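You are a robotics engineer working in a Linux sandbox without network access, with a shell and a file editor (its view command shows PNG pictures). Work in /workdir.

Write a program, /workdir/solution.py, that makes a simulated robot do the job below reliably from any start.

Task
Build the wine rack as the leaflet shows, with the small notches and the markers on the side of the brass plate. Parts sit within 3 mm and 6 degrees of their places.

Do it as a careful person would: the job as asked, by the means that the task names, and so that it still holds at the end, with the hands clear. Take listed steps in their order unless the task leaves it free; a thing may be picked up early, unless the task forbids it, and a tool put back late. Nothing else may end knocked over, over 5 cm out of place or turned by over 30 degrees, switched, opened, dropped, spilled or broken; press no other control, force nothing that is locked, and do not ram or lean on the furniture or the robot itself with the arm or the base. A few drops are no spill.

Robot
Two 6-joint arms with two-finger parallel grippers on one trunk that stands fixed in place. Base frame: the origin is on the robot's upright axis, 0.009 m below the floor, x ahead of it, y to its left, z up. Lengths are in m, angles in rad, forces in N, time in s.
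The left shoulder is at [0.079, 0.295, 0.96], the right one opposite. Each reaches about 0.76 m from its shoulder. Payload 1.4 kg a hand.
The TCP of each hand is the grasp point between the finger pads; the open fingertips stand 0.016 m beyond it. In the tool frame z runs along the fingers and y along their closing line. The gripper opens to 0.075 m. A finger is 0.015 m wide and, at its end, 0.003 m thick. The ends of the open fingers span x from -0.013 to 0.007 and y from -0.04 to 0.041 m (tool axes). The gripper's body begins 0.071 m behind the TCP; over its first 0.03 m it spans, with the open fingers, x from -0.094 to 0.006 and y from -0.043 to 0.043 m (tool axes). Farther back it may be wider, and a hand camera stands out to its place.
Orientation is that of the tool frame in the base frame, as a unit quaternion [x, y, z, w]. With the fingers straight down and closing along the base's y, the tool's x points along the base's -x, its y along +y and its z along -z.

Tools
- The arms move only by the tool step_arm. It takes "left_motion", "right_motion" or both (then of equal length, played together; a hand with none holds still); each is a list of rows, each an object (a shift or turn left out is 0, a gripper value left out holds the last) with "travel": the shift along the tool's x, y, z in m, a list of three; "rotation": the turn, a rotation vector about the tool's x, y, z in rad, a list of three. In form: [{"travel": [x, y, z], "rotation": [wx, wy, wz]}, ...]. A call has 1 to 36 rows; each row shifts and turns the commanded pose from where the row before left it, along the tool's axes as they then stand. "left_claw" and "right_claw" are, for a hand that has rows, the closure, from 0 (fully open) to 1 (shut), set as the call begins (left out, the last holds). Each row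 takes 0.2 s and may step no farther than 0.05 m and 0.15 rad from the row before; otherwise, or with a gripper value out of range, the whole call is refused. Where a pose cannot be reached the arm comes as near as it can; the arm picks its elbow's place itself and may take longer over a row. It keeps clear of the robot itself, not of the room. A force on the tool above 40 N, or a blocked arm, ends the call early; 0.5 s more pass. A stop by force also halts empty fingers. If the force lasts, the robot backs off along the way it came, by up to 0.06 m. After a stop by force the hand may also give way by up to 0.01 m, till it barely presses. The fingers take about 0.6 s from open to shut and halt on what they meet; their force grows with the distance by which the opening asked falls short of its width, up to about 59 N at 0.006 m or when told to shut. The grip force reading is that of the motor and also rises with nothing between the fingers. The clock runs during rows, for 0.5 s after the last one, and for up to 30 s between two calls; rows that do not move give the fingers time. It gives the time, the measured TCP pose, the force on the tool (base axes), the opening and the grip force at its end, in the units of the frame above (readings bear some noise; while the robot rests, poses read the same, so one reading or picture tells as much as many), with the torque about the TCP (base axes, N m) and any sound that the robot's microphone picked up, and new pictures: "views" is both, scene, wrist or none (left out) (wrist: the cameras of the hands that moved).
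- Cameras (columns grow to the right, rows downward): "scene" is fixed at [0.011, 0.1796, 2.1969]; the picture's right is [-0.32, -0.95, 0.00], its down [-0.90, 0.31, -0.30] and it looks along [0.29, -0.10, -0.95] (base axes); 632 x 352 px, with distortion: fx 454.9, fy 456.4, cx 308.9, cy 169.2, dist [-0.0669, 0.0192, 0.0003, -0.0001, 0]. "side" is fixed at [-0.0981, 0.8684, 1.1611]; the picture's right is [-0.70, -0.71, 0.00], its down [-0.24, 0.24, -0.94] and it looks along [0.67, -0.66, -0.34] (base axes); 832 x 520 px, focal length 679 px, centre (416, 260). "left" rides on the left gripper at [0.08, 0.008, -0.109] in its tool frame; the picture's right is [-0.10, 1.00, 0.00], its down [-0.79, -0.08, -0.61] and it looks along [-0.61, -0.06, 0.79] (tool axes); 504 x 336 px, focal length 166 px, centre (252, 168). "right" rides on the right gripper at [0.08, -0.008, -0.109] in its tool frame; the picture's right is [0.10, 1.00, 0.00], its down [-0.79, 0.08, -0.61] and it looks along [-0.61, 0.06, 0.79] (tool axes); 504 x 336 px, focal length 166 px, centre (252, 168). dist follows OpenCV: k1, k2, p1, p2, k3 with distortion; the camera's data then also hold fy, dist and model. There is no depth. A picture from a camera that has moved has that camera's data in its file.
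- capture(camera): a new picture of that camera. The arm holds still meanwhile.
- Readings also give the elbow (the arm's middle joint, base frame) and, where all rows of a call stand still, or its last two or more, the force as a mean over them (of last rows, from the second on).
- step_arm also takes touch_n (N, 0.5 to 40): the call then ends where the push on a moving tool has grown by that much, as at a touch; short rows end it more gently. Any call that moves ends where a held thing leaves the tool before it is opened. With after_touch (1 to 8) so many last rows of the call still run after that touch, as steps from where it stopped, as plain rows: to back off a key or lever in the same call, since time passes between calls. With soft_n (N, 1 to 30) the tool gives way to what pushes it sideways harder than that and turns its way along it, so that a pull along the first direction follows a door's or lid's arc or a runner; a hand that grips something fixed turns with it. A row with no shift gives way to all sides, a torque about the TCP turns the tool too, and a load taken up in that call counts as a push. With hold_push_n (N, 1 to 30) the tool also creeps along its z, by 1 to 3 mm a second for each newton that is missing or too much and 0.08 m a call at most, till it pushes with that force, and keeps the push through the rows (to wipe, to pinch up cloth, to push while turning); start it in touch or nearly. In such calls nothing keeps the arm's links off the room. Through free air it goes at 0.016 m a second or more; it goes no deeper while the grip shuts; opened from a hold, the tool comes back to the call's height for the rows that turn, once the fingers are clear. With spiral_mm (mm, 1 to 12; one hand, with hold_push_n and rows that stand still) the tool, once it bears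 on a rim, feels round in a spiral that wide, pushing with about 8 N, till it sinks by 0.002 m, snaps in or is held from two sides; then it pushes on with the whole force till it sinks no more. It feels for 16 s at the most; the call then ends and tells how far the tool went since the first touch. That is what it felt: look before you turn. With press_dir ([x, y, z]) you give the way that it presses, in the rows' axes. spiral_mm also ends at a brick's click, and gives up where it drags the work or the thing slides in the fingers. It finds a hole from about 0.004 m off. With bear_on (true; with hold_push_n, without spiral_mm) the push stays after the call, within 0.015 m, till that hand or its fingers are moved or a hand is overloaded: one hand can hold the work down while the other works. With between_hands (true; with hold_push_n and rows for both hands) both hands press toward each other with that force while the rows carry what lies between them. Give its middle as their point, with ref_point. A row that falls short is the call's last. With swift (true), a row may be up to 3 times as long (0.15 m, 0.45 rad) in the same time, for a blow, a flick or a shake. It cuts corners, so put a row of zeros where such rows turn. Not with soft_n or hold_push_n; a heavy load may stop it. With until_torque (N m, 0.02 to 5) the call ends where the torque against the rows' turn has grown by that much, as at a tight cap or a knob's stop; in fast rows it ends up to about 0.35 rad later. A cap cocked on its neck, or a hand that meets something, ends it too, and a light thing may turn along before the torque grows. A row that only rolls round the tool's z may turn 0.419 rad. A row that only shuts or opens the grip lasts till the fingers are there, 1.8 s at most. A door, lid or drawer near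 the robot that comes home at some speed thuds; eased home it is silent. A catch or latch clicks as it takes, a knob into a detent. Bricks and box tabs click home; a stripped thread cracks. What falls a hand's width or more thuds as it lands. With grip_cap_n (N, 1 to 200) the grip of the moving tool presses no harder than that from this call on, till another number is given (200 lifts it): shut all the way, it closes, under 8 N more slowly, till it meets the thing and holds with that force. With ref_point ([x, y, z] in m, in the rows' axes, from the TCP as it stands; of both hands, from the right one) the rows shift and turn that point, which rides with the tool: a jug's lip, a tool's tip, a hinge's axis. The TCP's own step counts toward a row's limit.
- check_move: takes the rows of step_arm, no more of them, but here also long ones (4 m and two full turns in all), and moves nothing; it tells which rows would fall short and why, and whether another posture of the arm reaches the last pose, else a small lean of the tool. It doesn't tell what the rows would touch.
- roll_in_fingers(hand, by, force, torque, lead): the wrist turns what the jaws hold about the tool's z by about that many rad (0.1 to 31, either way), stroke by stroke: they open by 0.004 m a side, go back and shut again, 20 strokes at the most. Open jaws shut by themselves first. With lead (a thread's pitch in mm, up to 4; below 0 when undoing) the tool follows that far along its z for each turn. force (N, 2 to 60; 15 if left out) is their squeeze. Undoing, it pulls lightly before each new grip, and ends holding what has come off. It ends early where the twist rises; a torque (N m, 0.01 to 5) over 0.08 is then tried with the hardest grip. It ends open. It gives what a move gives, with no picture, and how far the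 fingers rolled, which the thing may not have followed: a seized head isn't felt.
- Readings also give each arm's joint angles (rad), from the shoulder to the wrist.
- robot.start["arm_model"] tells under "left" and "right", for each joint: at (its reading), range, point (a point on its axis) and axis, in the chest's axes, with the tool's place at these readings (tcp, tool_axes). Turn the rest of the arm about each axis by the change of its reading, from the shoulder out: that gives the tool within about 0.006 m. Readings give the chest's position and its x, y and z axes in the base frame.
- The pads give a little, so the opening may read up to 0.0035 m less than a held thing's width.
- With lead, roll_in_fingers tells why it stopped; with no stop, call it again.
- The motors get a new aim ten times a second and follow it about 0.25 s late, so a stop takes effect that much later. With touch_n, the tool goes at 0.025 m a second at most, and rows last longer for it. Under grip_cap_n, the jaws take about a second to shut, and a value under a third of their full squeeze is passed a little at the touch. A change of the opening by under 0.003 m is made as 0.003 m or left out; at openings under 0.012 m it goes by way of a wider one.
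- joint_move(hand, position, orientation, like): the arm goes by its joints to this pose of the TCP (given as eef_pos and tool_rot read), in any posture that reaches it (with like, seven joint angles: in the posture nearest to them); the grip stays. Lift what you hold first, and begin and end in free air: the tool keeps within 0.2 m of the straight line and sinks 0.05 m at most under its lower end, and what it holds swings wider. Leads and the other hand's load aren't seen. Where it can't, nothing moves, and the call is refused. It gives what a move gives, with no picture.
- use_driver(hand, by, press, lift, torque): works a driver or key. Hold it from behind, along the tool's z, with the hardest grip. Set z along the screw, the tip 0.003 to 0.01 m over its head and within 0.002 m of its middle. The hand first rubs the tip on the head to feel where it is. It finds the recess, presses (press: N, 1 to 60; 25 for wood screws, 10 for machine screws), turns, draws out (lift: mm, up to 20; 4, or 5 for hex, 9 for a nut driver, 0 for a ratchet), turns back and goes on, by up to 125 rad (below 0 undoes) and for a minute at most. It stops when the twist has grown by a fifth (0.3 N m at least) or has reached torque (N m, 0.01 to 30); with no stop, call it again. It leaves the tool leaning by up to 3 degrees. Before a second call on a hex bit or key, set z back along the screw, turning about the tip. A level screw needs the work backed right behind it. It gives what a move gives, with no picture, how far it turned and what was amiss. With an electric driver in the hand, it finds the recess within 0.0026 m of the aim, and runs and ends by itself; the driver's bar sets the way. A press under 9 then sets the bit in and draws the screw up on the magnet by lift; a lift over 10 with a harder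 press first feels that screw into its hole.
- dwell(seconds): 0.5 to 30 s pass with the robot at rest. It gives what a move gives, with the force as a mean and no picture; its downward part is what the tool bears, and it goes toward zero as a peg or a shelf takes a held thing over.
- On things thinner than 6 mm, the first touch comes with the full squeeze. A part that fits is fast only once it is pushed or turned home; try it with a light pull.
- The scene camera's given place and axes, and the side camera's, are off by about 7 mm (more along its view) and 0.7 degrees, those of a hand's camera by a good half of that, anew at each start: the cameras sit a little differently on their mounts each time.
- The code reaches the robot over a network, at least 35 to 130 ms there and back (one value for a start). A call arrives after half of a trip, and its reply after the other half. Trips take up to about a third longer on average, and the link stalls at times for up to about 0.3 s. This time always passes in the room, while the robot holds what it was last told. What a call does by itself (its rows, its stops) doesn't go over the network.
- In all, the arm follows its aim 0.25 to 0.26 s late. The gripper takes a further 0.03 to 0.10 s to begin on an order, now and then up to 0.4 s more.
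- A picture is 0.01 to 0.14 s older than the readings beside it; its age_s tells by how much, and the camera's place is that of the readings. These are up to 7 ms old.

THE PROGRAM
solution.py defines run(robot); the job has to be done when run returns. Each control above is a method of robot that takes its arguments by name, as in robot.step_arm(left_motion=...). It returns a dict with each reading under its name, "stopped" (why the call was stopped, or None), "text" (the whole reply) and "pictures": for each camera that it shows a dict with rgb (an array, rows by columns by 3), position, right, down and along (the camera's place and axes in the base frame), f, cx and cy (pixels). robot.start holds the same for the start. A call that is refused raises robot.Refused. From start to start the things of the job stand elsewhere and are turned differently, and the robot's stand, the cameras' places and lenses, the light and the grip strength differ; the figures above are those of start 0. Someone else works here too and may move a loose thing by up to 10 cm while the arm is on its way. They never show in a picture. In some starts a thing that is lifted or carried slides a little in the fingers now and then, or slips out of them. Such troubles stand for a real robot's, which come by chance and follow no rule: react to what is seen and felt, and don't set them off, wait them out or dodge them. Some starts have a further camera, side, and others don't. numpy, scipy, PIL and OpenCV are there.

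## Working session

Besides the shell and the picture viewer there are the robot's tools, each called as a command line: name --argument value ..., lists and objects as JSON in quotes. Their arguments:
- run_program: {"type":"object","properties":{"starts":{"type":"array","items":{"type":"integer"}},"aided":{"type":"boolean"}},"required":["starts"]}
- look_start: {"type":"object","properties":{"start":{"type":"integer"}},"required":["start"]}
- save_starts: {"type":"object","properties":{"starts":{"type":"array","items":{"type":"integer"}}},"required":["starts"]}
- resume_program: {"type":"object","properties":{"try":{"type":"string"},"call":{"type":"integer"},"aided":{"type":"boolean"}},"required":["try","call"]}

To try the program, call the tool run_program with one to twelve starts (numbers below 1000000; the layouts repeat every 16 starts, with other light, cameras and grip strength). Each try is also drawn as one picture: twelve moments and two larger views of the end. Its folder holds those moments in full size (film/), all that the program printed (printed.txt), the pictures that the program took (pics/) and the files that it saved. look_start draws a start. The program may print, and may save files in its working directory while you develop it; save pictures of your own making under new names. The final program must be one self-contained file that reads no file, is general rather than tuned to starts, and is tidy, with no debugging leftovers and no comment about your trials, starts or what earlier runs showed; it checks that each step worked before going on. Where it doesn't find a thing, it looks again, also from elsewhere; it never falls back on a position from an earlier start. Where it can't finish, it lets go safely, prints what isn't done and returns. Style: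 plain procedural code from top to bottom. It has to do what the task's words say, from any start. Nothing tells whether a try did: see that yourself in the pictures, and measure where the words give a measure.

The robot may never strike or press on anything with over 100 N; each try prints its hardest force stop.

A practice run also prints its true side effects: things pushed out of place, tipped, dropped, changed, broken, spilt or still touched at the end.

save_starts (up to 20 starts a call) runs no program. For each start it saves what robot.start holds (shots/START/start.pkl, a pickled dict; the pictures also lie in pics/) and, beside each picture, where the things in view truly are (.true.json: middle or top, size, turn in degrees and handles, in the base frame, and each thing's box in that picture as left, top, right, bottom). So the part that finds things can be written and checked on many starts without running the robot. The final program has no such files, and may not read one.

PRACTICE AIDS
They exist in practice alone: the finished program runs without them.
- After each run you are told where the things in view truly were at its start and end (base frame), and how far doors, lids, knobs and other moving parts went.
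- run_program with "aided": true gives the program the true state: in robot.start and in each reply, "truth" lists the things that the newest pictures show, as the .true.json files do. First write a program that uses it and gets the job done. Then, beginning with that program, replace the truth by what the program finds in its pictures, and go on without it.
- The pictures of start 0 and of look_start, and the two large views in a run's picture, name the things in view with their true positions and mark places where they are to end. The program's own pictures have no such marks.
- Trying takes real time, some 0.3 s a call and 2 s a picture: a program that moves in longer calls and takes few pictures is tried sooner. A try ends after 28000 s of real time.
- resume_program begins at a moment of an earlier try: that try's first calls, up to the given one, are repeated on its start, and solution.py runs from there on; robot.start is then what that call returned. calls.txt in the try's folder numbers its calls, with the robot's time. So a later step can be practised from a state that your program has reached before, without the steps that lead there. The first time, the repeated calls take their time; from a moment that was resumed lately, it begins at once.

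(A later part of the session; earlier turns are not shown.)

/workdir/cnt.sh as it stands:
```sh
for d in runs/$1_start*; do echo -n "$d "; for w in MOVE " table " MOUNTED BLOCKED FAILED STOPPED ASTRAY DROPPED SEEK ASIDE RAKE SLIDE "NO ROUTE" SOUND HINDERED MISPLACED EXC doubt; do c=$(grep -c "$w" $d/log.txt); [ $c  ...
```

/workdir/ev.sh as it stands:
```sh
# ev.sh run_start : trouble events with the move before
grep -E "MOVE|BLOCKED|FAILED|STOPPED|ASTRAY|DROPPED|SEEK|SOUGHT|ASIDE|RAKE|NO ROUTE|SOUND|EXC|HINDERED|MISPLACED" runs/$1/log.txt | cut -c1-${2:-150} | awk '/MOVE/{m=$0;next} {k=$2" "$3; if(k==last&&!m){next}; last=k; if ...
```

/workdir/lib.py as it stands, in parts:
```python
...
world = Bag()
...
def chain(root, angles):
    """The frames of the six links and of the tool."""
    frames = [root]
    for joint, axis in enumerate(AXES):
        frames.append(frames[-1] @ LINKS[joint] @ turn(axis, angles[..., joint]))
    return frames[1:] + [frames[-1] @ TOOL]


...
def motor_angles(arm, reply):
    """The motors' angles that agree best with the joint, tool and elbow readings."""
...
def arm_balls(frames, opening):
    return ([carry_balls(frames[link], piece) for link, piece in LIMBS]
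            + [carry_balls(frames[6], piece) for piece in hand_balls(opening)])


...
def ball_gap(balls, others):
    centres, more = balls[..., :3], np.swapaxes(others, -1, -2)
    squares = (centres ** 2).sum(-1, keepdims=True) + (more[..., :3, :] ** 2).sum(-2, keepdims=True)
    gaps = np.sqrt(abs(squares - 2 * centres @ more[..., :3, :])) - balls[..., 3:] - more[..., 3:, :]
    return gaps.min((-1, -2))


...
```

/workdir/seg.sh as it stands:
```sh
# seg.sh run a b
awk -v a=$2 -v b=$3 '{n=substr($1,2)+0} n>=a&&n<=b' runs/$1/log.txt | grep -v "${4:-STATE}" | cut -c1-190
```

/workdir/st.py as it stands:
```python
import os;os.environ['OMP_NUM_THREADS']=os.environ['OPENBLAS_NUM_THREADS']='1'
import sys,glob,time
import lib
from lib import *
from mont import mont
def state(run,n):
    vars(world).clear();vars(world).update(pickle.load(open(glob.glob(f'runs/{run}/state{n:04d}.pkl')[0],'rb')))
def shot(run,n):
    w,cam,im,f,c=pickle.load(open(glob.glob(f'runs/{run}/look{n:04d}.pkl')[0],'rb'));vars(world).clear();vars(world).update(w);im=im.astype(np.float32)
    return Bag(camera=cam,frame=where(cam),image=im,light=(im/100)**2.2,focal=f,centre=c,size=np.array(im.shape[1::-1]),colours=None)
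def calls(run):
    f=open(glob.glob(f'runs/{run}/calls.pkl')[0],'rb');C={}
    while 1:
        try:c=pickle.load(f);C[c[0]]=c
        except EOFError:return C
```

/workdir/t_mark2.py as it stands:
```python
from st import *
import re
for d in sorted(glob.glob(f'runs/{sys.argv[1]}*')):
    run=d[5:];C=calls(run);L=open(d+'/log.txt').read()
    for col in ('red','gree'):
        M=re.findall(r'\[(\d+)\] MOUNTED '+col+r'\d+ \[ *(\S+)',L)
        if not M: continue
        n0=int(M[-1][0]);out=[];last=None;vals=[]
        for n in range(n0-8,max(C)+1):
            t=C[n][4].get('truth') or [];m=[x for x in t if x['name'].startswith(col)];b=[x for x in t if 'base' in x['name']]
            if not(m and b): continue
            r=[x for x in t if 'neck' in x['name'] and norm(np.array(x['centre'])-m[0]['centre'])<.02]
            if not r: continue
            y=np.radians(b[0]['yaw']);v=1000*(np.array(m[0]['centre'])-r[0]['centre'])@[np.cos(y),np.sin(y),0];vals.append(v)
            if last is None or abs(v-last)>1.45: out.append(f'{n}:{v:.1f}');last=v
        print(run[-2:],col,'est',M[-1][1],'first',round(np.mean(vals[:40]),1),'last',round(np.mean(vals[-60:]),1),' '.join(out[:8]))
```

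```bash
cd /workdir; sh cnt.sh 022; python3 t_mark2.py 022; for s in 50 54 58; do echo == $s; sh ev.sh 022_start$s; done; ls runs/021_start54/pics | tail -8; ls runs/021_start58/pics | wc -l; tail -22 runs/021_start54/calls.txt
```

```text
runs/022_start49 MOVE:33  table :12 MOUNTED:22 FAILED:5 STOPPED:3 DROPPED:3 SEEK:5 ASIDE:1 SLIDE:1 doubt:63 
runs/022_start50 MOVE:29  table :9 MOUNTED:22 BLOCKED:1 FAILED:2 STOPPED:2 DROPPED:1 SEEK:1 SLIDE:1 HINDERED:1 doubt:32 
runs/022_start52 MOVE:30  table :10 MOUNTED:23 FAILED:1 STOPPED:11 SLIDE:7 HINDERED:4 EXC:1 doubt:12 
runs/022_start54 MOVE:28  table :6 MOUNTED:22 FAILED:3 SEEK:3 ASIDE:1 RAKE:1 SLIDE:1 doubt:18 
runs/022_start56 MOVE:24  table :5 MOUNTED:22 SLIDE:1 doubt:33 
runs/022_start58 MOVE:29  table :9 MOUNTED:23 BLOCKED:2 FAILED:2 STOPPED:2 DROPPED:1 SEEK:1 SLIDE:2 HINDERED:1 doubt:15 
49 red est -0.8 first -1.2 last -1.0 489:-1.2
49 gree est 0.2 first -1.0 last -0.5 804:-1.0
50 red est -0.3 first -1.1 last -0.1 432:-1.1
50 gree est -1. first nan last nan 
52 red est -0.7 first -1.4 last -1.4 544:-1.4
52 gree est 1.9 first 2.1 last 1.4 774:2.1
54 red est 0.2 first 0.0 last 0.0 430:0.0
54 gree est 1.1 first nan last nan 
56 red est -0.1 first -1.0 last -1.0 415:-1.0
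56 gree est 1.1 first 0.0 last 0.0 638:0.0
58 red est -0.9 first -0.7 last -0.9 425:-0.9
58 gree est -0.7 first nan last nan 
== 50
[712] MOVE bott7 left slot 3.41 [0.518 0.082 0.957]
[744] BLOCKED 1
[854] MOVE top8 right slot 1.055 [ 0.449 -0.035  0.998]
[862] STOPPED stopped in row 15 (right hand): the force on the tool passed its limit at 40 N (the readings are from after the stop); the commanded pos
[862] HINDERED 0 0.004739
[863] FAILED top8
[892] MOVE top9 left table 7.554 [0.59  0.43  0.739]
[904] STOPPED stopped in row 11 (left hand): the held thing left the tool; the commanded pose is now the measured one []
[904] DROPPED top9
[904] FAILED top9
[904] SEEK top9 False
[913] SOUGHT top9 True [0.748 0.5   0.739 0.    0.    0.112]
== 54
[223] MOVE red18 left slot 2.439 [ 0.398 -0.163  0.77 ]
[232] FAILED red18
[232] SEEK base0 True
[236] MOVE red18 left slot 3.587 [ 0.398 -0.162  0.769]
[244] FAILED red18
[244] SEEK base0 True
[248] MOVE red18 left slot 2.831 [ 0.398 -0.162  0.77 ]
[259] FAILED red18
[261] ASIDE red18
[811] MOVE top8 right slot 1.158 [ 0.531 -0.17   0.992]
[841] RAKE top9 left [ 0.613  0.194 -0.766  0.709  0.505  0.754] [-0.2   -0.063 -0.   ]
[851] SEEK top9 False
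[872] SOUGHT top9 True [ 0.506  0.44   0.734  0.     0.    -1.415]
== 58
[124] MOVE gree19 left table 10.2 [0.33  0.52  0.748]
[186] STOPPED None ['left hand out of reach, approached as far as the arm can: row 11 (row 11: the arm would meet the other arm; short by 0.009 m and 
[186] HINDERED 0 0.001251
[516] MOVE gree19 right slot 1.511 [ 0.473 -0.054  0.883]
[592] FAILED gree19
[778] MOVE neck6 right slot 1.183 [ 0.471 -0.054  0.968]
[806] BLOCKED 1
[873] MOVE blue20 right slot 1.409 [ 0.471 -0.053  0.982]
[902] BLOCKED 1
[973] MOVE top8 right table 5.258 [ 0.38 -0.21  0.75]
[984] STOPPED stopped in row 12 (right hand): the held thing left the tool; the commanded pose is now the measured one []
[984] DROPPED top8
[984] FAILED top8
[984] SEEK top8 False
[993] SOUGHT top8 True [ 0.53  -0.288  0.75   0.     0.    -0.412]
949_left.json
949_left.png
959_scene.json
959_scene.png
962_right.json
962_right.png
965_right.json
965_right.png
544
881 1967.0 s capture
882 1973.2 s step_arm
883 1975.0 s step_arm
884 1982.0 s step_arm
885 1983.2 s dwell
886 1983.3 s capture
887 1990.6 s step_arm
888 1994.0 s step_arm
889 1999.2 s step_arm
890 2007.0 s step_arm
891 2012.4 s step_arm
892 2017.8 s step_arm
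893 2024.9 s step_arm
894 2026.0 s dwell
895 2026.1 s capture
896 2031.7 s step_arm
897 2032.8 s dwell
898 2032.9 s capture
899 2038.7 s step_arm
900 2039.8 s dwell
901 2039.9 s capture
902 2046.5 s step_arm
numpy/_core/fromnumeric.py:3860: RuntimeWarning: Mean of empty slice.
  return _methods._mean(a, axis=axis, dtype=dtype,
numpy/_core/_methods.py:144: RuntimeWarning: invalid value encountered in scalar divide
  ret = ret.dtype.type(ret / rcount)
```

```bash
cd /workdir && for s in 49 52; do echo == $s; sh ev.sh 022_start$s 210; done
```

```text
== 49
[36] MOVE bott3 left table 4.851 [0.39  0.54  0.733]
[46] STOPPED stopped in row 13 (left hand): the held thing left the tool; the commanded pose is now the measured one []
[46] DROPPED bott3
[46] FAILED bott3
[46] SEEK bott3 False
[55] SOUGHT bott3 True [ 0.455  0.231  0.732 -0.001  0.    -2.812]
[124] MOVE post17 right table 4.859 [ 0.46  -0.44   0.733]
[134] STOPPED stopped in row 11 (right hand): the held thing left the tool; the commanded pose is now the measured one []
[134] DROPPED post17
[134] FAILED post17
[134] SEEK post17 False
[144] SOUGHT post17 True [ 0.475 -0.029  0.744  1.265 -1.118 -1.118]
[452] MOVE post16 left slot 0.7768 [0.293 0.16  0.795]
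[460] FAILED post16
[460] SEEK base0 True
[708] MOVE post17 right slot 2.178 [0.293 0.16  0.894]
[720] FAILED post17
[722] ASIDE post17
[732] SEEK post17 True
[748] SOUGHT post17 True [ 0.59  -0.489  0.746  0.939 -1.558 -1.558]
[996] MOVE top9 left table 8.498 [0.53  0.3   0.734]
[1007] STOPPED stopped in row 22 (left hand): the held thing left the tool; the commanded pose is now the measured one []
[1007] DROPPED top9
[1007] FAILED top9
[1007] SEEK top9 False
[1017] SOUGHT top9 True [ 0.456 -0.236  0.734  0.     0.    -0.194]
== 52
[194] MOVE neck3 right table 5.154 [ 0.4   -0.58   0.743]
[260] STOPPED None ['right hand out of reach, approached as far as the arm can: row 1 (row 1: the arm would meet the other arm; short by 0.013 m and 0.035 rad)']
[260] HINDERED 0 0.01093
[261] STOPPED None ['right hand out of reach, approached as far as the arm can: row 1 (row 1: the arm would meet the other arm; short by 0.016 m and 0.052 rad)']
[266] EXC , in call
[270] STOPPED None ['left hand out of reach, approached as far as the arm can: row 2 (row 2: the arm would meet the other arm; short by 0.016 m and 0.052 rad)']
[270] HINDERED 0 0.009372
[271] STOPPED None ['left hand out of reach, approached as far as the arm can: row 2 (row 2: the arm would meet the other arm; short by 0.014 m and 0.035 rad)']
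[283] HINDERED 0 0.008243
[284] STOPPED None ['left hand out of reach, approached as far as the arm can: row 1 (row 1: the arm would meet the other arm; short by 0.028 m and 0.07 rad)']
[290] HINDERED 0 0.008529
[291] STOPPED None ['left hand out of reach, approached as far as the arm can: row 1 (row 1: the arm would meet the other arm; short by 0.027 m and 0.07 rad)']
[876] MOVE blue20 right slot 1.681 [ 0.45  -0.166  0.975]
[919] FAILED blue20
```

```bash
cd /workdir && ls runs/021_start58/pics | grep scene.png | tr '\n' ' '; grep -E "MOVE" runs/022_start58/log.txt | cut -c1-80 | tr '\n' ';'; cat mont.py
```

```text
000_scene.png 005_scene.png 1010_scene.png 1028_scene.png 1136_scene.png 1156_scene.png 1169_scene.png 1181_scene.png 766_scene.png 784_scene.png 802_scene.png 819_scene.png 838_scene.png 856_scene.png 875_scene.png 893_scene.png 909_scene.png 926_scene.png 942_scene.png 959_scene.png 976_scene.png 993_scene.png [36] MOVE neck5 right table 5.718 [ 0.48  -0.35   0.752];[59] MOVE neck6 right table 5.347 [ 0.61 -0.12  0.75];[81] MOVE post15 right table 4.431 [ 0.4   -0.23   0.749];[102] MOVE red18 right table 5.191 [ 0.32  -0.39   0.749];[124] MOVE gree19 left table 10.2 [0.33  0.52  0.748];[187] MOVE neck5 right slot 1.088 [ 0.472 -0.054  0.77 ];[223] MOVE bott4 left slot 1.063 [0.405 0.091 0.77 ];[256] MOVE red18 right slot 1.129 [ 0.472 -0.054  0.785];[313] MOVE post14 left slot 1.245 [ 0.57  -0.009  0.811];[343] MOVE post16 left slot 0.9364 [0.502 0.136 0.811];[370] MOVE post15 right slot 0.8851 [ 0.374 -0.1    0.811];[398] MOVE post13 right slot 0.8807 [0.307 0.045 0.811];[433] MOVE neck2 right slot 1.101 [ 0.472 -0.054  0.869];[464] MOVE bott7 left slot 1.998 [0.405 0.091 0.869];[494] MOVE gree19 left table 5.204 [0.33  0.22  0.749];[516] MOVE gree19 right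 slot 1.511 [ 0.473 -0.054  0.883];[592] MOVE gree19 right slot 3.967 [ 0.472 -0.054  0.883];[645] MOVE post12 left slot 1.394 [ 0.57  -0.009  0.909];[678] MOVE post10 right slot 1.531 [0.502 0.137 0.909];[709] MOVE post11 right slot 1.15 [ 0.373 -0.099  0.91 ];[738] MOVE post17 left slot 2.873 [0.307 0.046 0.909];[778] MOVE neck6 right slot 1.183 [ 0.471 -0.054  0.968];[820] MOVE bott3 left slot 0.9629 [0.404 0.092 0.968];[850] MOVE blue20 left table 8.919 [ 0.35 -0.27  0.75];[873] MOVE blue20 right slot 1.409 [ 0.471 -0.053  0.982];[942] MOVE top9 left slot 2.92 [0.536 0.065 1.008];[973] MOVE top8 right table 5.258 [ 0.38 -0.21  0.75];[993] MOVE top8 right table 5.889 [ 0.34 -0.25  0.75];[1015] MOVE top8 left slot 1.675 [ 0.343 -0.032  1.008];import sys,cv2,numpy as np,glob
def mont(files,out,cols=3,scale=1):
    ims=[]
    for f in files:
        im=cv2.imread(f) if isinstance(f,str) else f
        if scale!=1: im=cv2.resize(im,None,fx=scale,fy=scale,interpolation=cv2.INTER_CUBIC if scale>1 else cv2.INTER_AREA)
        if isinstance(f,str): cv2.putText(im,f.split('/')[-1][:-4],(3,14),0,0.5,(0,255,255),1)
        ims.append(im)
    h,w=ims[0].shape[:2]
    ims=[cv2.resize(i,(w,h)) for i in ims]
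    while len(ims)%cols: ims.append(np.zeros_like(ims[0]))
    cv2.imwrite(out,np.vstack([np.hstack(ims[i:i+cols]) for i in range(0,len(ims),cols)]))
if __name__=='__main__': mont(sys.argv[4:],sys.argv[1],int(sys.argv[2]),float(sys.argv[3]))
```

```bash
cd /workdir && ls runs/021_start58/pics | grep png | sort -n | awk -F_ '$1>=745 && $1<=805' | tr '\n' ' '; python3 mont.py v/a.jpg 4 0.9 $(ls runs/021_start58/pics | grep png | sort -n | awk -F_ '$1>=752 && $1<=800' | head -16 | sed 's|^|runs/021_start58/pics/|')
```

```text
746_left.png 766_scene.png 769_left.png 772_left.png 775_left.png 784_scene.png 787_left.png 790_left.png 793_left.png 802_scene.png 
```

View /workdir/v/a.jpg

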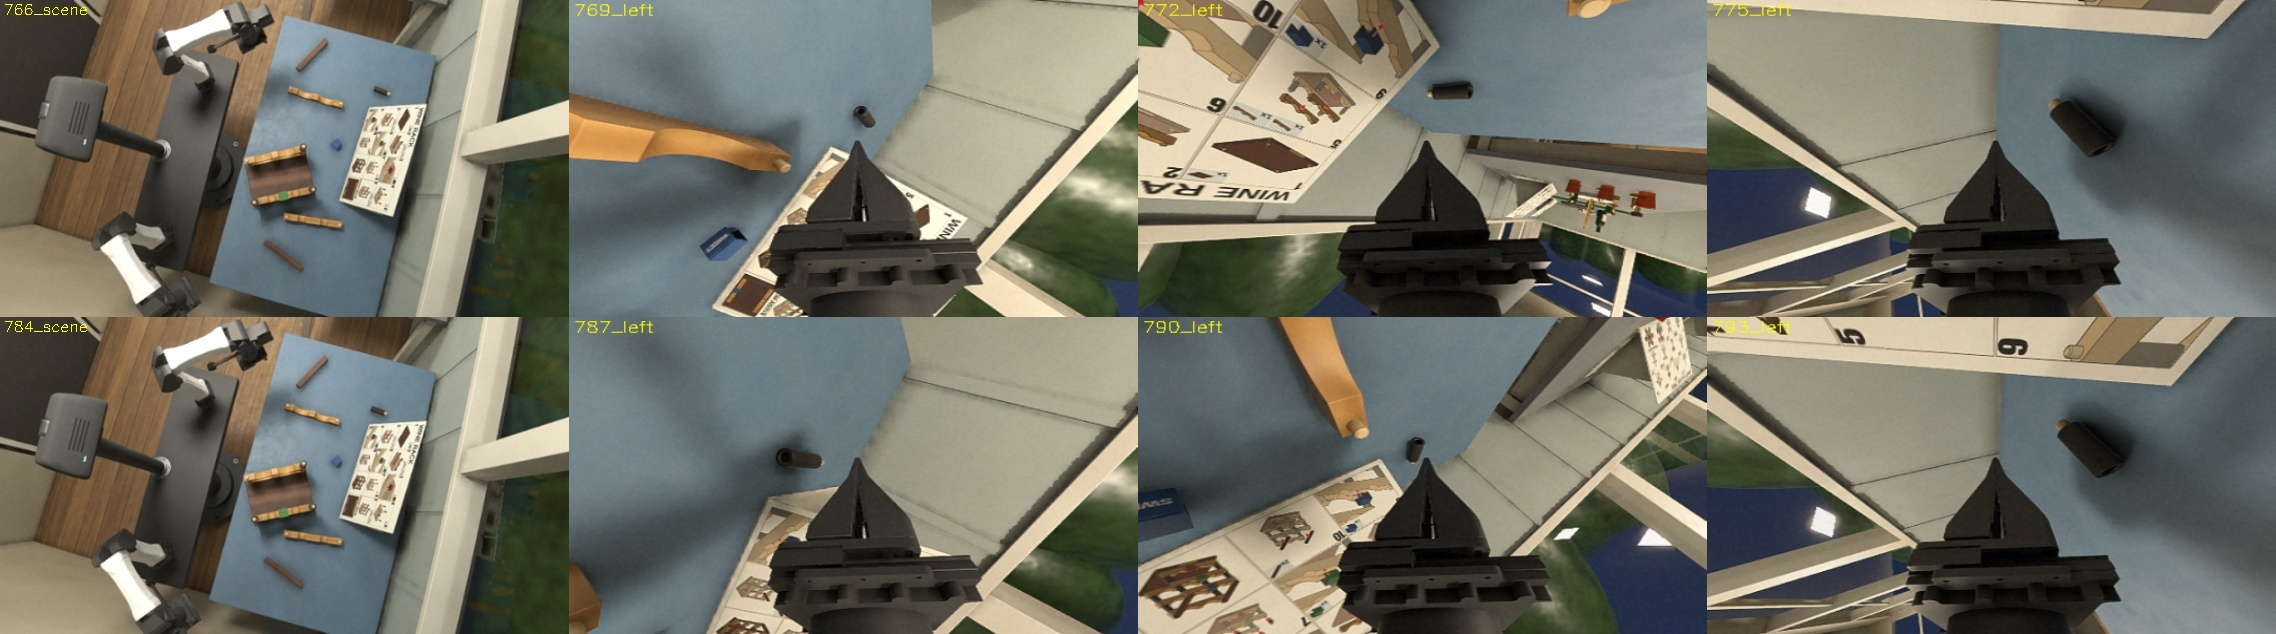

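```bash
cd /workdir && python3 mont.py v/a.jpg 2 1.3 runs/021_start54/pics/{949_left,959_scene,962_right,965_right}.png; sh seg.sh 022_start54 851 873 "settle\|doubt" | cut -c1-140
```

```text
[851] STATE real 2674s cpu 110s
[851] SEEK top9 False
[854] detect top bar 0.6075 0.3646 0 [ 0.727 -0.178  0.734 -0.    -0.    -1.746] [0.61 0.39 0.46 0.59 0.22 0.31]
[857] detect top bar 0.4679 0.3097 0 [ 0.755 -0.168  0.734 -0.    -0.    -2.17 ] [0.47 0.16 0.02 0.05 0.36 0.29]
[862] detect top bar 0.3462 0.2621 0 [ 0.759 -0.189  0.734 -0.    -0.    -2.242] [0.35 0.23 0.26 0.25 0.24 0.23]
[862] detect top bar 0.371 0.2574 0 [ 0.749 -0.184  0.734 -0.    -0.    -2.046] [0.37 0.23 0.25 0.25 0.28 0.26]
[862] detect top bar 0.2915 0.4516 0.025 [ 0.729 -0.187  0.78   1.5   -0.908 -1.63 ] [0.32 0.23 0.24 0.25 0.29 0.29]
[862] detect top bar 0.3935 0.2601 0 [ 0.744 -0.173  0.734 -0.    -0.    -2.059] [0.39 0.22 0.25 0.26 0.24 0.22]
[862] detect top bar 0.3043 0.272 0 [ 0.724 -0.181  0.746  1.268  1.112  1.112] [0.   0.2  0.3  0.3  0.25 0.26]
[866] detect top bar 0.5236 0.4013 0 [0.496 0.44  0.746 1.132 1.323 1.323] [0.43 0.23 0.47 0.52 0.26 0.23]
[869] detect top bar 0.6725 0.5668 0.025 [0.505 0.44  0.735 0.004 0.004 1.726] [0.59 0.67 0.53 0.57 0.26 0.24]
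[872] detect top bar 0.7629 0.6857 0 [ 0.506  0.44   0.734  0.     0.    -1.415] [0.76 0.61 0.49 0.53 0.48 0.44]
[872] SOUGHT top9 True [ 0.506  0.44   0.734  0.     0.    -1.415]
[872] STATE real 2719s cpu 115s
[872] MOVE top9 left table 6.447 [0.47  0.2   0.734]
```

View /workdir/v/a.jpg

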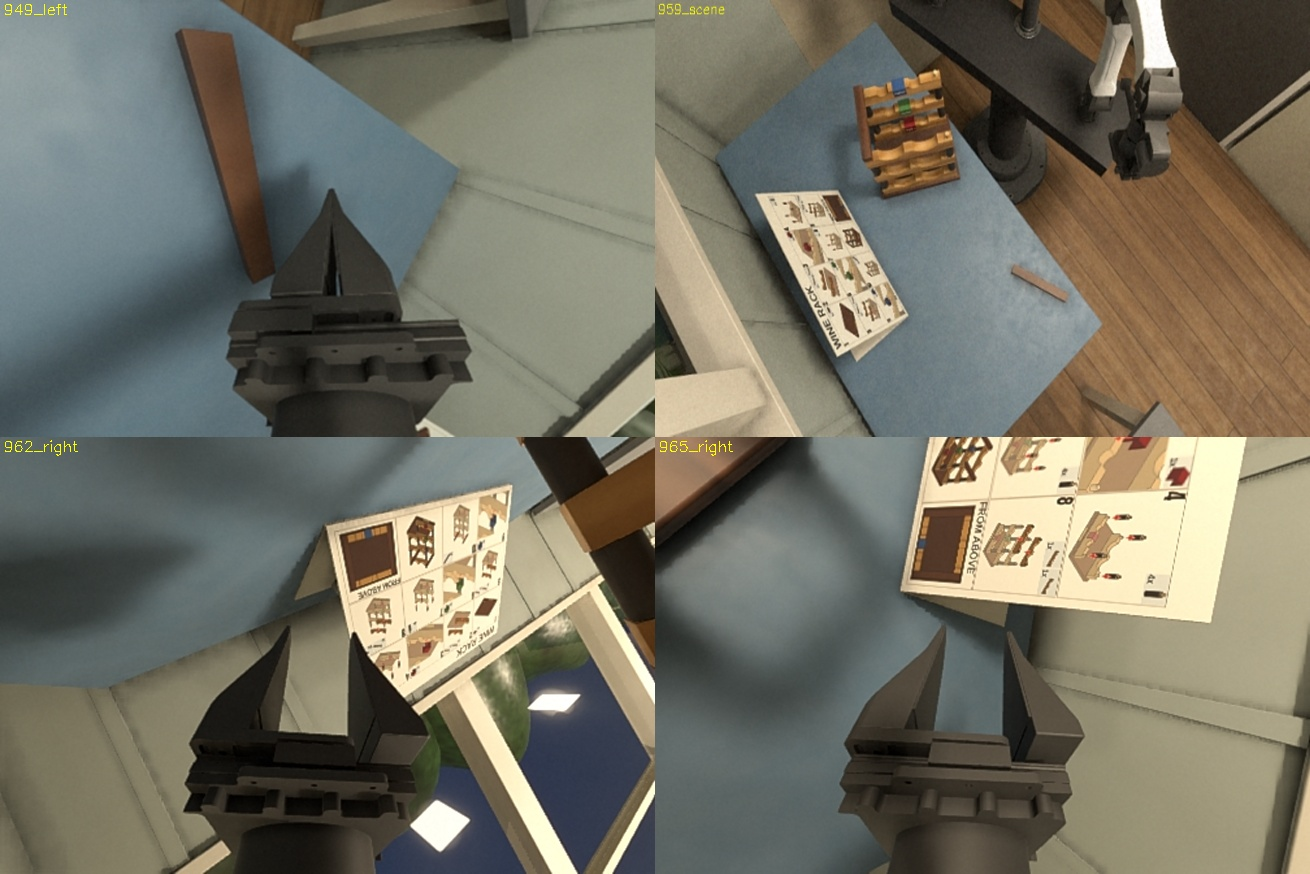

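```bash
cd /workdir && cat > t_arms.py <<'EOF'
from st import *
import re
names=['upper','fore','wrist','f1','k1','f2','k2','palm','motor','cam']
def gap(c):
    P=[]
    for a in world.arms:
        q=motor_angles(a,c[4]);P.append(arm_balls(chain(a.shoulder,q),c[4][a.name+'_width']))
    G=np.array([[ball_gap(p,q) for q in P[1]] for p in P[0]]);o=np.argsort(G.ravel())[:3]
    return [(round(1000*G.ravel()[k]),names[k//10],names[k%10]) for k in o]
for d in sorted(glob.glob('runs/01[6-9]_start*')+glob.glob('runs/02[02]_start*')):
    run=d[5:];L=open(d+'/log.txt').read();C=calls(run);state(run,sorted(int(f[-8:-4]) for f in glob.glob(d+'/state*'))[0])
    for m in re.finditer(r'\[(\d+)\] STOPPED.*other arm',L): print('  MEET',run,m[1],gap(C[int(m[1])]))
    for m in re.finditer(r'\[(\d+)\] SLIDE.*?\[(\d+)\] slid',L,re.S):
        g=min(gap(C[n]) for n in range(int(m[1])+1,int(m[2])+1) if 'left_width' in C[n][4]) if int(m[2])>int(m[1]) else None
        if g and g[0][0]<75: print(run,m[1],g)
EOF
python3 t_arms.py; sh seg.sh 022_start52 215 345 "settle\|doubt\|STATE\|STOPPED" | cut -c1-130
```

```text
017_start21 127 [(39, 'wrist', 'wrist'), (67, 'palm', 'palm'), (75, 'wrist', 'motor')]
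018_start19 130 [(34, 'wrist', 'wrist'), (64, 'wrist', 'motor'), (67, 'palm', 'palm')]
018_start20 174 [(51, 'palm', 'cam'), (57, 'k2', 'cam'), (60, 'wrist', 'cam')]
018_start20 241 [(33, 'palm', 'wrist'), (35, 'k2', 'wrist'), (42, 'f2', 'wrist')]
018_start22 131 [(26, 'wrist', 'cam'), (64, 'palm', 'cam'), (80, 'motor', 'cam')]
018_start25 152 [(32, 'wrist', 'wrist'), (57, 'motor', 'wrist'), (58, 'palm', 'palm')]
018_start29 130 [(20, 'cam', 'cam'), (41, 'wrist', 'wrist'), (65, 'motor', 'wrist')]
018_start29 184 [(30, 'wrist', 'wrist'), (40, 'cam', 'cam'), (56, 'motor', 'wrist')]
018_start30 153 [(39, 'palm', 'wrist'), (51, 'k2', 'wrist'), (58, 'f2', 'wrist')]
019_start35 128 [(73, 'wrist', 'wrist'), (84, 'palm', 'palm'), (86, 'k1', 'palm')]
019_start37 125 [(67, 'wrist', 'wrist'), (88, 'wrist', 'motor'), (93, 'wrist', 'fore')]
019_start38 127 [(4, 'wrist', 'cam'), (36, 'palm', 'cam'), (45, 'k1', 'cam')]
019_start38 239 [(30, 'wrist', 'cam'), (87, 'palm', 'cam'), (93, 'motor', 'cam')]
019_start40 150 [(47, 'wrist', 'wrist'), (81, 'wrist', 'motor'), (86, 'wrist', 'fore')]
019_start41 131 [(28, 'wrist', 'wrist'), (61, 'palm', 'palm'), (67, 'palm', 'k2')]
019_start43 187 [(53, 'wrist', 'wrist'), (85, 'palm', 'palm'), (87, 'palm', 'k2')]
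019_start43 262 [(51, 'wrist', 'wrist'), (84, 'palm', 'palm'), (86, 'palm', 'k2')]
019_start45 130 [(6, 'cam', 'cam'), (25, 'wrist', 'wrist'), (59, 'motor', 'wrist')]
019_start45 186 [(18, 'wrist', 'wrist'), (36, 'motor', 'wrist'), (50, 'cam', 'cam')]
019_start46 154 [(31, 'palm', 'wrist'), (43, 'k2', 'wrist'), (51, 'f2', 'wrist')]
019_start47 148 [(69, 'wrist', 'wrist'), (86, 'wrist', 'palm'), (87, 'palm', 'palm')]
020_start37 139 [(53, 'wrist', 'wrist'), (91, 'palm', 'palm'), (95, 'palm', 'wrist')]
020_start41 202 [(38, 'k1', 'f1'), (40, 'palm', 'f1'), (45, 'palm', 'k1')]
  MEET 022_start52 260 [(-8, 'wrist', 'wrist'), (30, 'motor', 'wrist'), (34, 'fore', 'wrist')]
  MEET 022_start52 261 [(-8, 'wrist', 'wrist'), (30, 'motor', 'wrist'), (34, 'fore', 'wrist')]
  MEET 022_start52 263 [(-9, 'wrist', 'wrist'), (30, 'motor', 'wrist'), (34, 'fore', 'wrist')]
  MEET 022_start52 270 [(-8, 'wrist', 'wrist'), (10, 'motor', 'wrist'), (35, 'palm', 'wrist')]
  MEET 022_start52 271 [(-8, 'wrist', 'wrist'), (9, 'motor', 'wrist'), (36, 'palm', 'wrist')]
  MEET 022_start52 274 [(-10, 'wrist', 'wrist'), (9, 'motor', 'wrist'), (35, 'palm', 'wrist')]
  MEET 022_start52 277 [(-9, 'wrist', 'wrist'), (7, 'motor', 'wrist'), (35, 'palm', 'wrist')]
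  MEET 022_start52 283 [(-10, 'wrist', 'wrist'), (9, 'motor', 'wrist'), (36, 'fore', 'wrist')]
  MEET 022_start52 284 [(-10, 'wrist', 'wrist'), (9, 'motor', 'wrist'), (36, 'fore', 'wrist')]
  MEET 022_start52 290 [(-9, 'wrist', 'wrist'), (9, 'motor', 'wrist'), (36, 'fore', 'wrist')]
  MEET 022_start52 291 [(-10, 'wrist', 'wrist'), (8, 'motor', 'wrist'), (36, 'fore', 'wrist')]
022_start52 217 [(21, 'wrist', 'upper'), (40, 'fore', 'upper'), (54, 'motor', 'upper')]
022_start52 248 [(-9, 'wrist', 'wrist'), (30, 'motor', 'wrist'), (34, 'fore', 'wrist')]
022_start52 265 [(-9, 'wrist', 'wrist'), (30, 'motor', 'wrist'), (34, 'fore', 'wrist')]
022_start52 271 [(-10, 'wrist', 'wrist'), (9, 'motor', 'wrist'), (35, 'palm', 'wrist')]
022_start52 274 [(-10, 'wrist', 'wrist'), (8, 'motor', 'wrist'), (35, 'palm', 'wrist')]
022_start52 277 [(-10, 'wrist', 'wrist'), (9, 'motor', 'wrist'), (36, 'fore', 'wrist')]
022_start52 284 [(-10, 'wrist', 'wrist'), (8, 'motor', 'wrist'), (36, 'fore', 'wrist')]
022_start54 128 [(8, 'wrist', 'cam'), (31, 'palm', 'cam'), (38, 'k1', 'cam')]
  MEET 022_start58 186 [(2, 'wrist', 'palm'), (6, 'wrist', 'k1'), (22, 'wrist', 'motor')]
022_start58 149 [(33, 'wrist', 'wrist'), (34, 'palm', 'palm'), (44, 'palm', 'k1')]
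022_start58 179 [(2, 'wrist', 'palm'), (6, 'wrist', 'k1'), (22, 'wrist', 'motor')]
[217] site [ 0.617 -0.155  0.742  0.002 -0.003 -1.723] [ 0.495 -0.1    0.742  0.     0.    -0.676] 7.246 [0.7 1.8 0.7 0.5 0.6 0.6 
[217] here inf 6.664
[217] SLIDE [(0, 12, 27), (2, 12, 24)]
[226] grip base0 0.0115
[235] grip base0 0.0115
[237] lag [array([ 19.,  -0.,  14., -32.,  22.,   2.]), array([-20.,  -1.,  14.,  22., -43., -15.])]
[248] slid [ 0.011  0.    -0.     0.002 -0.002 -0.077]
[248] site [ 0.504 -0.107  0.742  0.002 -0.002 -0.753] [ 0.42  -0.15   0.742 -0.    -0.    -1.8  ] 7.578 [0.7 2.3 0.7 0.6 0.7 0.5 
[248] here 10.26 7.075
[248] SLIDE [(1, 12, 28), (0, 12, 21)]
[256] grip base0 0.0115
[260] HINDERED 0 0.01093
[265] slid [-0.061  0.072  0.     0.001 -0.001  1.048]
[265] site [ 0.504 -0.107  0.742 -0.    -0.001 -0.751] [ 0.42  -0.15   0.742 -0.    -0.    -1.799] 7.585 [0.7 2.3 0.7 0.6 0.7 0.5 
[265] here 10.29 7.082
[265] SLIDE [(1, 12, 29), (0, 12, 21)]
[266] EXC , in call
[270] HINDERED 0 0.009372
[271] slid [-0.061  0.072  0.     0.001 -0.001  1.049]
[271] site [ 0.504 -0.107  0.743  0.    -0.001 -0.75 ] [ 0.42  -0.15   0.743 -0.    -0.    -1.797] 7.588 [0.7 2.3 0.7 0.6 0.7 0.5 
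[271] here 10.3 7.084
[271] SLIDE [(1, 12, 29), (0, 12, 21)]
[274] slid [-0.061  0.072  0.     0.001 -0.001  1.047]
[274] site [ 0.504 -0.107  0.743  0.    -0.001 -0.75 ] [ 0.42  -0.15   0.743 -0.    -0.    -1.797] 7.588 [0.7 2.3 0.7 0.6 0.7 0.5 
[274] here 10.3 7.084
[274] SLIDE [(1, 12, 29), (0, 12, 21)]
[277] slid [-0.061  0.072  0.     0.001 -0.001  1.047]
[277] site [ 0.504 -0.107  0.743  0.    -0.001 -0.75 ] [ 0.42  -0.15   0.743 -0.    -0.    -1.797] 7.588 [0.7 2.3 0.7 0.6 0.7 0.5 
[277] here 10.3 7.084
[277] SLIDE [(1, 12, 29), (0, 12, 21)]
[283] HINDERED 0 0.008243
[284] slid [-0.061  0.073  0.     0.    -0.001  1.048]
[284] site [ 0.504 -0.107  0.743 -0.    -0.001 -0.749] [ 0.42  -0.15   0.743 -0.    -0.    -1.797] 7.589 [0.7 2.3 0.7 0.6 0.7 0.5 
[284] here 10.3 7.086
[284] SLIDE [(1, 12, 29), (0, 12, 21)]
[290] HINDERED 0 0.008529
[291] slid [-0.061  0.073  0.     0.    -0.     1.048]
[291] site [ 0.504 -0.107  0.743 -0.    -0.    -0.749] [ 0.42  -0.15   0.743 -0.    -0.    -1.796] 7.59 [0.7 2.3 0.7 0.6 0.7 0.5 0
[291] here 10.31 7.087
[291] MOVE bott5 left slot 2.182 [ 0.559 -0.048  0.765]
[306] grip bott5 0.0238
[309]    held bott5 s88 m0.82 t0.88 [14.1  0.1 24.1] [-0.529 -0.005 -0.849]
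[312]    held bott5 s87 m0.87 t0.88 [14.1  0.1 23.9] [-0.53  -0.006 -0.848]
[315] SLIPPED bott5 [-0.052 -0.507 -7.808] 0.8065 0.744
[315]    held bott5 s91 m0.87 t0.89 [13.7  0.1 23.5] [-0.523 -0.005 -0.852]
[321] above [ 1.2 -0.9 20.7  0.8 -8.9 -0.6]
[324] pressed 3 [-0.8  0.2 -0.5 -3.2  5.5 -0.8]
[326] SLIPPED bott5 [-0.092 -0.653  3.781] 0.78 0.6768
[326]    held bott5 s84 m0.86 t0.89 [13.6  0.1 23.1] [-0.528 -0.005 -0.849]
[329]    held bott5 s84 m0.85 t0.89 [13.7  0.1 23.1] [-0.529 -0.006 -0.849]
[329] pressed 6 [ 0.1 -0.2 -0.6  0.5  6.7 -2.1]
[331] UNSURE bott5
[334] MOUNTED bott5 [-0.1 -0.4  0.3] 0.9118
[334] MOVE neck3 right slot 1.136 [ 0.45  -0.166  0.765]
[344] grip neck3 0.0238
```

```bash
cd /workdir && sh seg.sh 022_start54 223 275 "settle\|STATE" | cut -c1-150; ls runs/022_start54/look02[2-5]*.jpg | tr '\n' ' '; python3 mont.py v/a.jpg 3 0.65 $(ls runs/022_start54/look02[2-5]*.jpg | sed -n '2,10p')
```

```text
[223] MOUNTED neck2 [ 0.1 -0.1 -0. ] 0.9414
[223] MOVE red18 left slot 2.439 [ 0.398 -0.163  0.77 ]
[231]   doubt 0 ['base0 o32 s26 m0.06 t0.65']
[231]   doubt 1 ['base0 o-0 s22 m0.29 t0.99']
[231]   doubt 2 ['base0 o-0 s22 m0.29 t0.99']
[232] FAILED red18
[232] SEEK base0 True
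[236] MOVE red18 left slot 3.587 [ 0.398 -0.162  0.769]
[243]   doubt 0 ['base0 o41 s24 m0.16 t0.94']
[243]   doubt 1 ['base0 o8 s23 m0.34 t1.00']
[243]   doubt 2 ['base0 o-0 s23 m0.34 t1.00']
[244] FAILED red18
[244] SEEK base0 True
[248] MOVE red18 left slot 2.831 [ 0.398 -0.162  0.77 ]
[254]   doubt 0 ['base0 o17 s13 m0.05 t0.15']
[254]   doubt 1 ['base0 o-0 s22 m0.16 t0.22']
[254]   doubt 2 ['base0 o-0 s4 m0.30 t0.99']
[256] grip red18 0.0298
[259]   doubt 0 ['red18 o17 s14 m0.79 t0.21']
[259]    held red18 s14 m0.90 t0.23 [ 6.8  0.  21.3] [-0.349  0.001 -0.937]
[259] FAILED red18
[261]    held red18 s13 m0.92 t0.17 [ 6.8  0.  21.3] [-0.349 -0.    -0.937]
[261] ASIDE red18
[264]    held red18 s18 m0.84 t0.45 [ 6.8  0.  21.3] [-0.351 -0.002 -0.936]
[266] down -0.1066
[271] MOVE red18 left slot 3.837 [ 0.399 -0.161  0.769]
runs/022_start54/look0223.jpg runs/022_start54/look0228.jpg runs/022_start54/look0231.jpg runs/022_start54/look0236.jpg runs/022_start54/look0240.jpg runs/022_start54/look0243.jpg runs/022_start54/look0248.jpg runs/022_start54/look0251.jpg runs/022_start54/look0254.jpg runs/022_start54/look0259.jpg 
```

View /workdir/v/a.jpg

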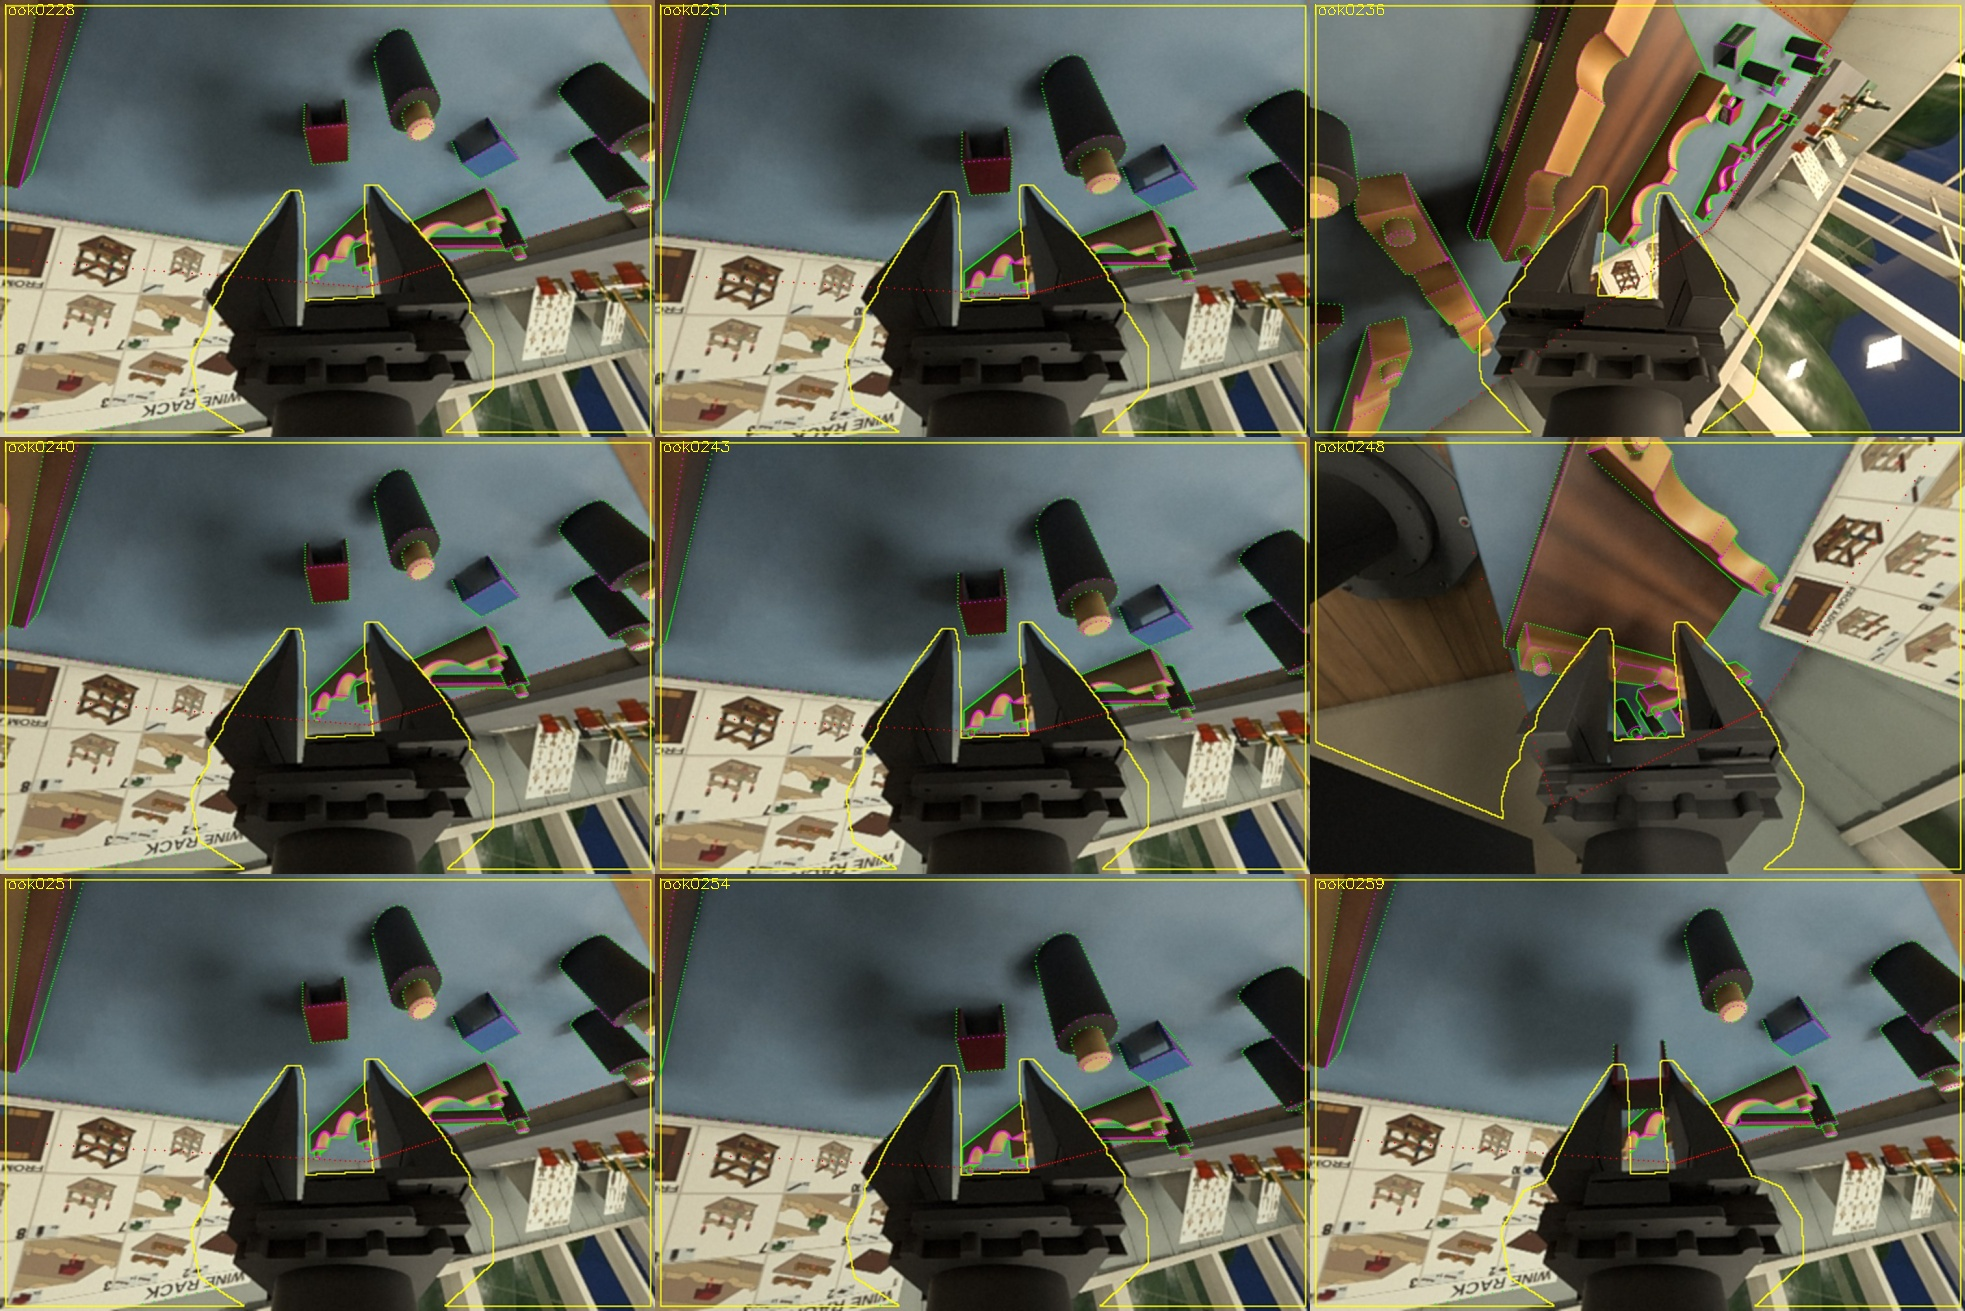

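```bash
cd /workdir && python3 - <<'EOF'
import cv2,numpy as np
ims=[cv2.resize(cv2.convertScaleAbs(cv2.imread(f'runs/022_start54/look0{n}.jpg')[:360,:150],alpha=1.6),None,fx=2,fy=2,interpolation=cv2.INTER_CUBIC) for n in (228,231,243,254)]
cv2.imwrite('v/a.jpg',np.hstack(ims))
EOF
sh seg.sh 022_start49 452 466 "settle\|STATE" | cut -c1-150; grep -c "SEEK" runs/01[89]*/log.txt | grep -v ":0" | tr '\n' ' '; grep -h "SEEK" runs/01[89]*/log.txt | cut -d' ' -f3,4 | tr '\n' ' '
```

```text
[452] MOUNTED post15 [ 0.2 -0.6 -0.2] 0.8517
[452] MOVE post16 left slot 0.7768 [0.293 0.16  0.795]
[456]   doubt 0 ['base0 o-2 s13 m0.41 t0.40']
[456]   doubt 1 ['base0 o-1 s14 m0.42 t0.34']
[456]   doubt 2 ['base0 o-0 s14 m0.43 t0.35']
[459]   doubt 0 ['base0 o-2 s14 m0.33 t0.14']
[459]   doubt 1 ['base0 o-1 s14 m0.37 t0.20']
[459]   doubt 2 ['base0 o-0 s13 m0.37 t0.19']
[460] FAILED post16
[460] SEEK base0 True
[463] MOVE post12 left slot 0.7812 [0.293 0.16  0.795]
runs/018_start19/log.txt:1 runs/018_start20/log.txt:1 runs/018_start22/log.txt:3 runs/018_start25/log.txt:1 runs/018_start26/log.txt:4 runs/018_start28/log.txt:1 runs/018_start31/log.txt:2 runs/018_start34/log.txt:2 runs/018_start39/log.txt:4 runs/019_start35/log.txt:1 runs/019_start38/log.txt:3 runs/019_start40/log.txt:1 runs/019_start43/log.txt:1 runs/019_start45/log.txt:1 top8 False base0 True top8 True top9 True top9 False base0 True base0 True neck5 True bott3 True bott3 True top8 True red18 True gree19 True blue20 True red18 True red18 True red18 True red18 True base0 True top9 False base0 True top8 True top9 False bott5 False gree19 True base0 True 
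```

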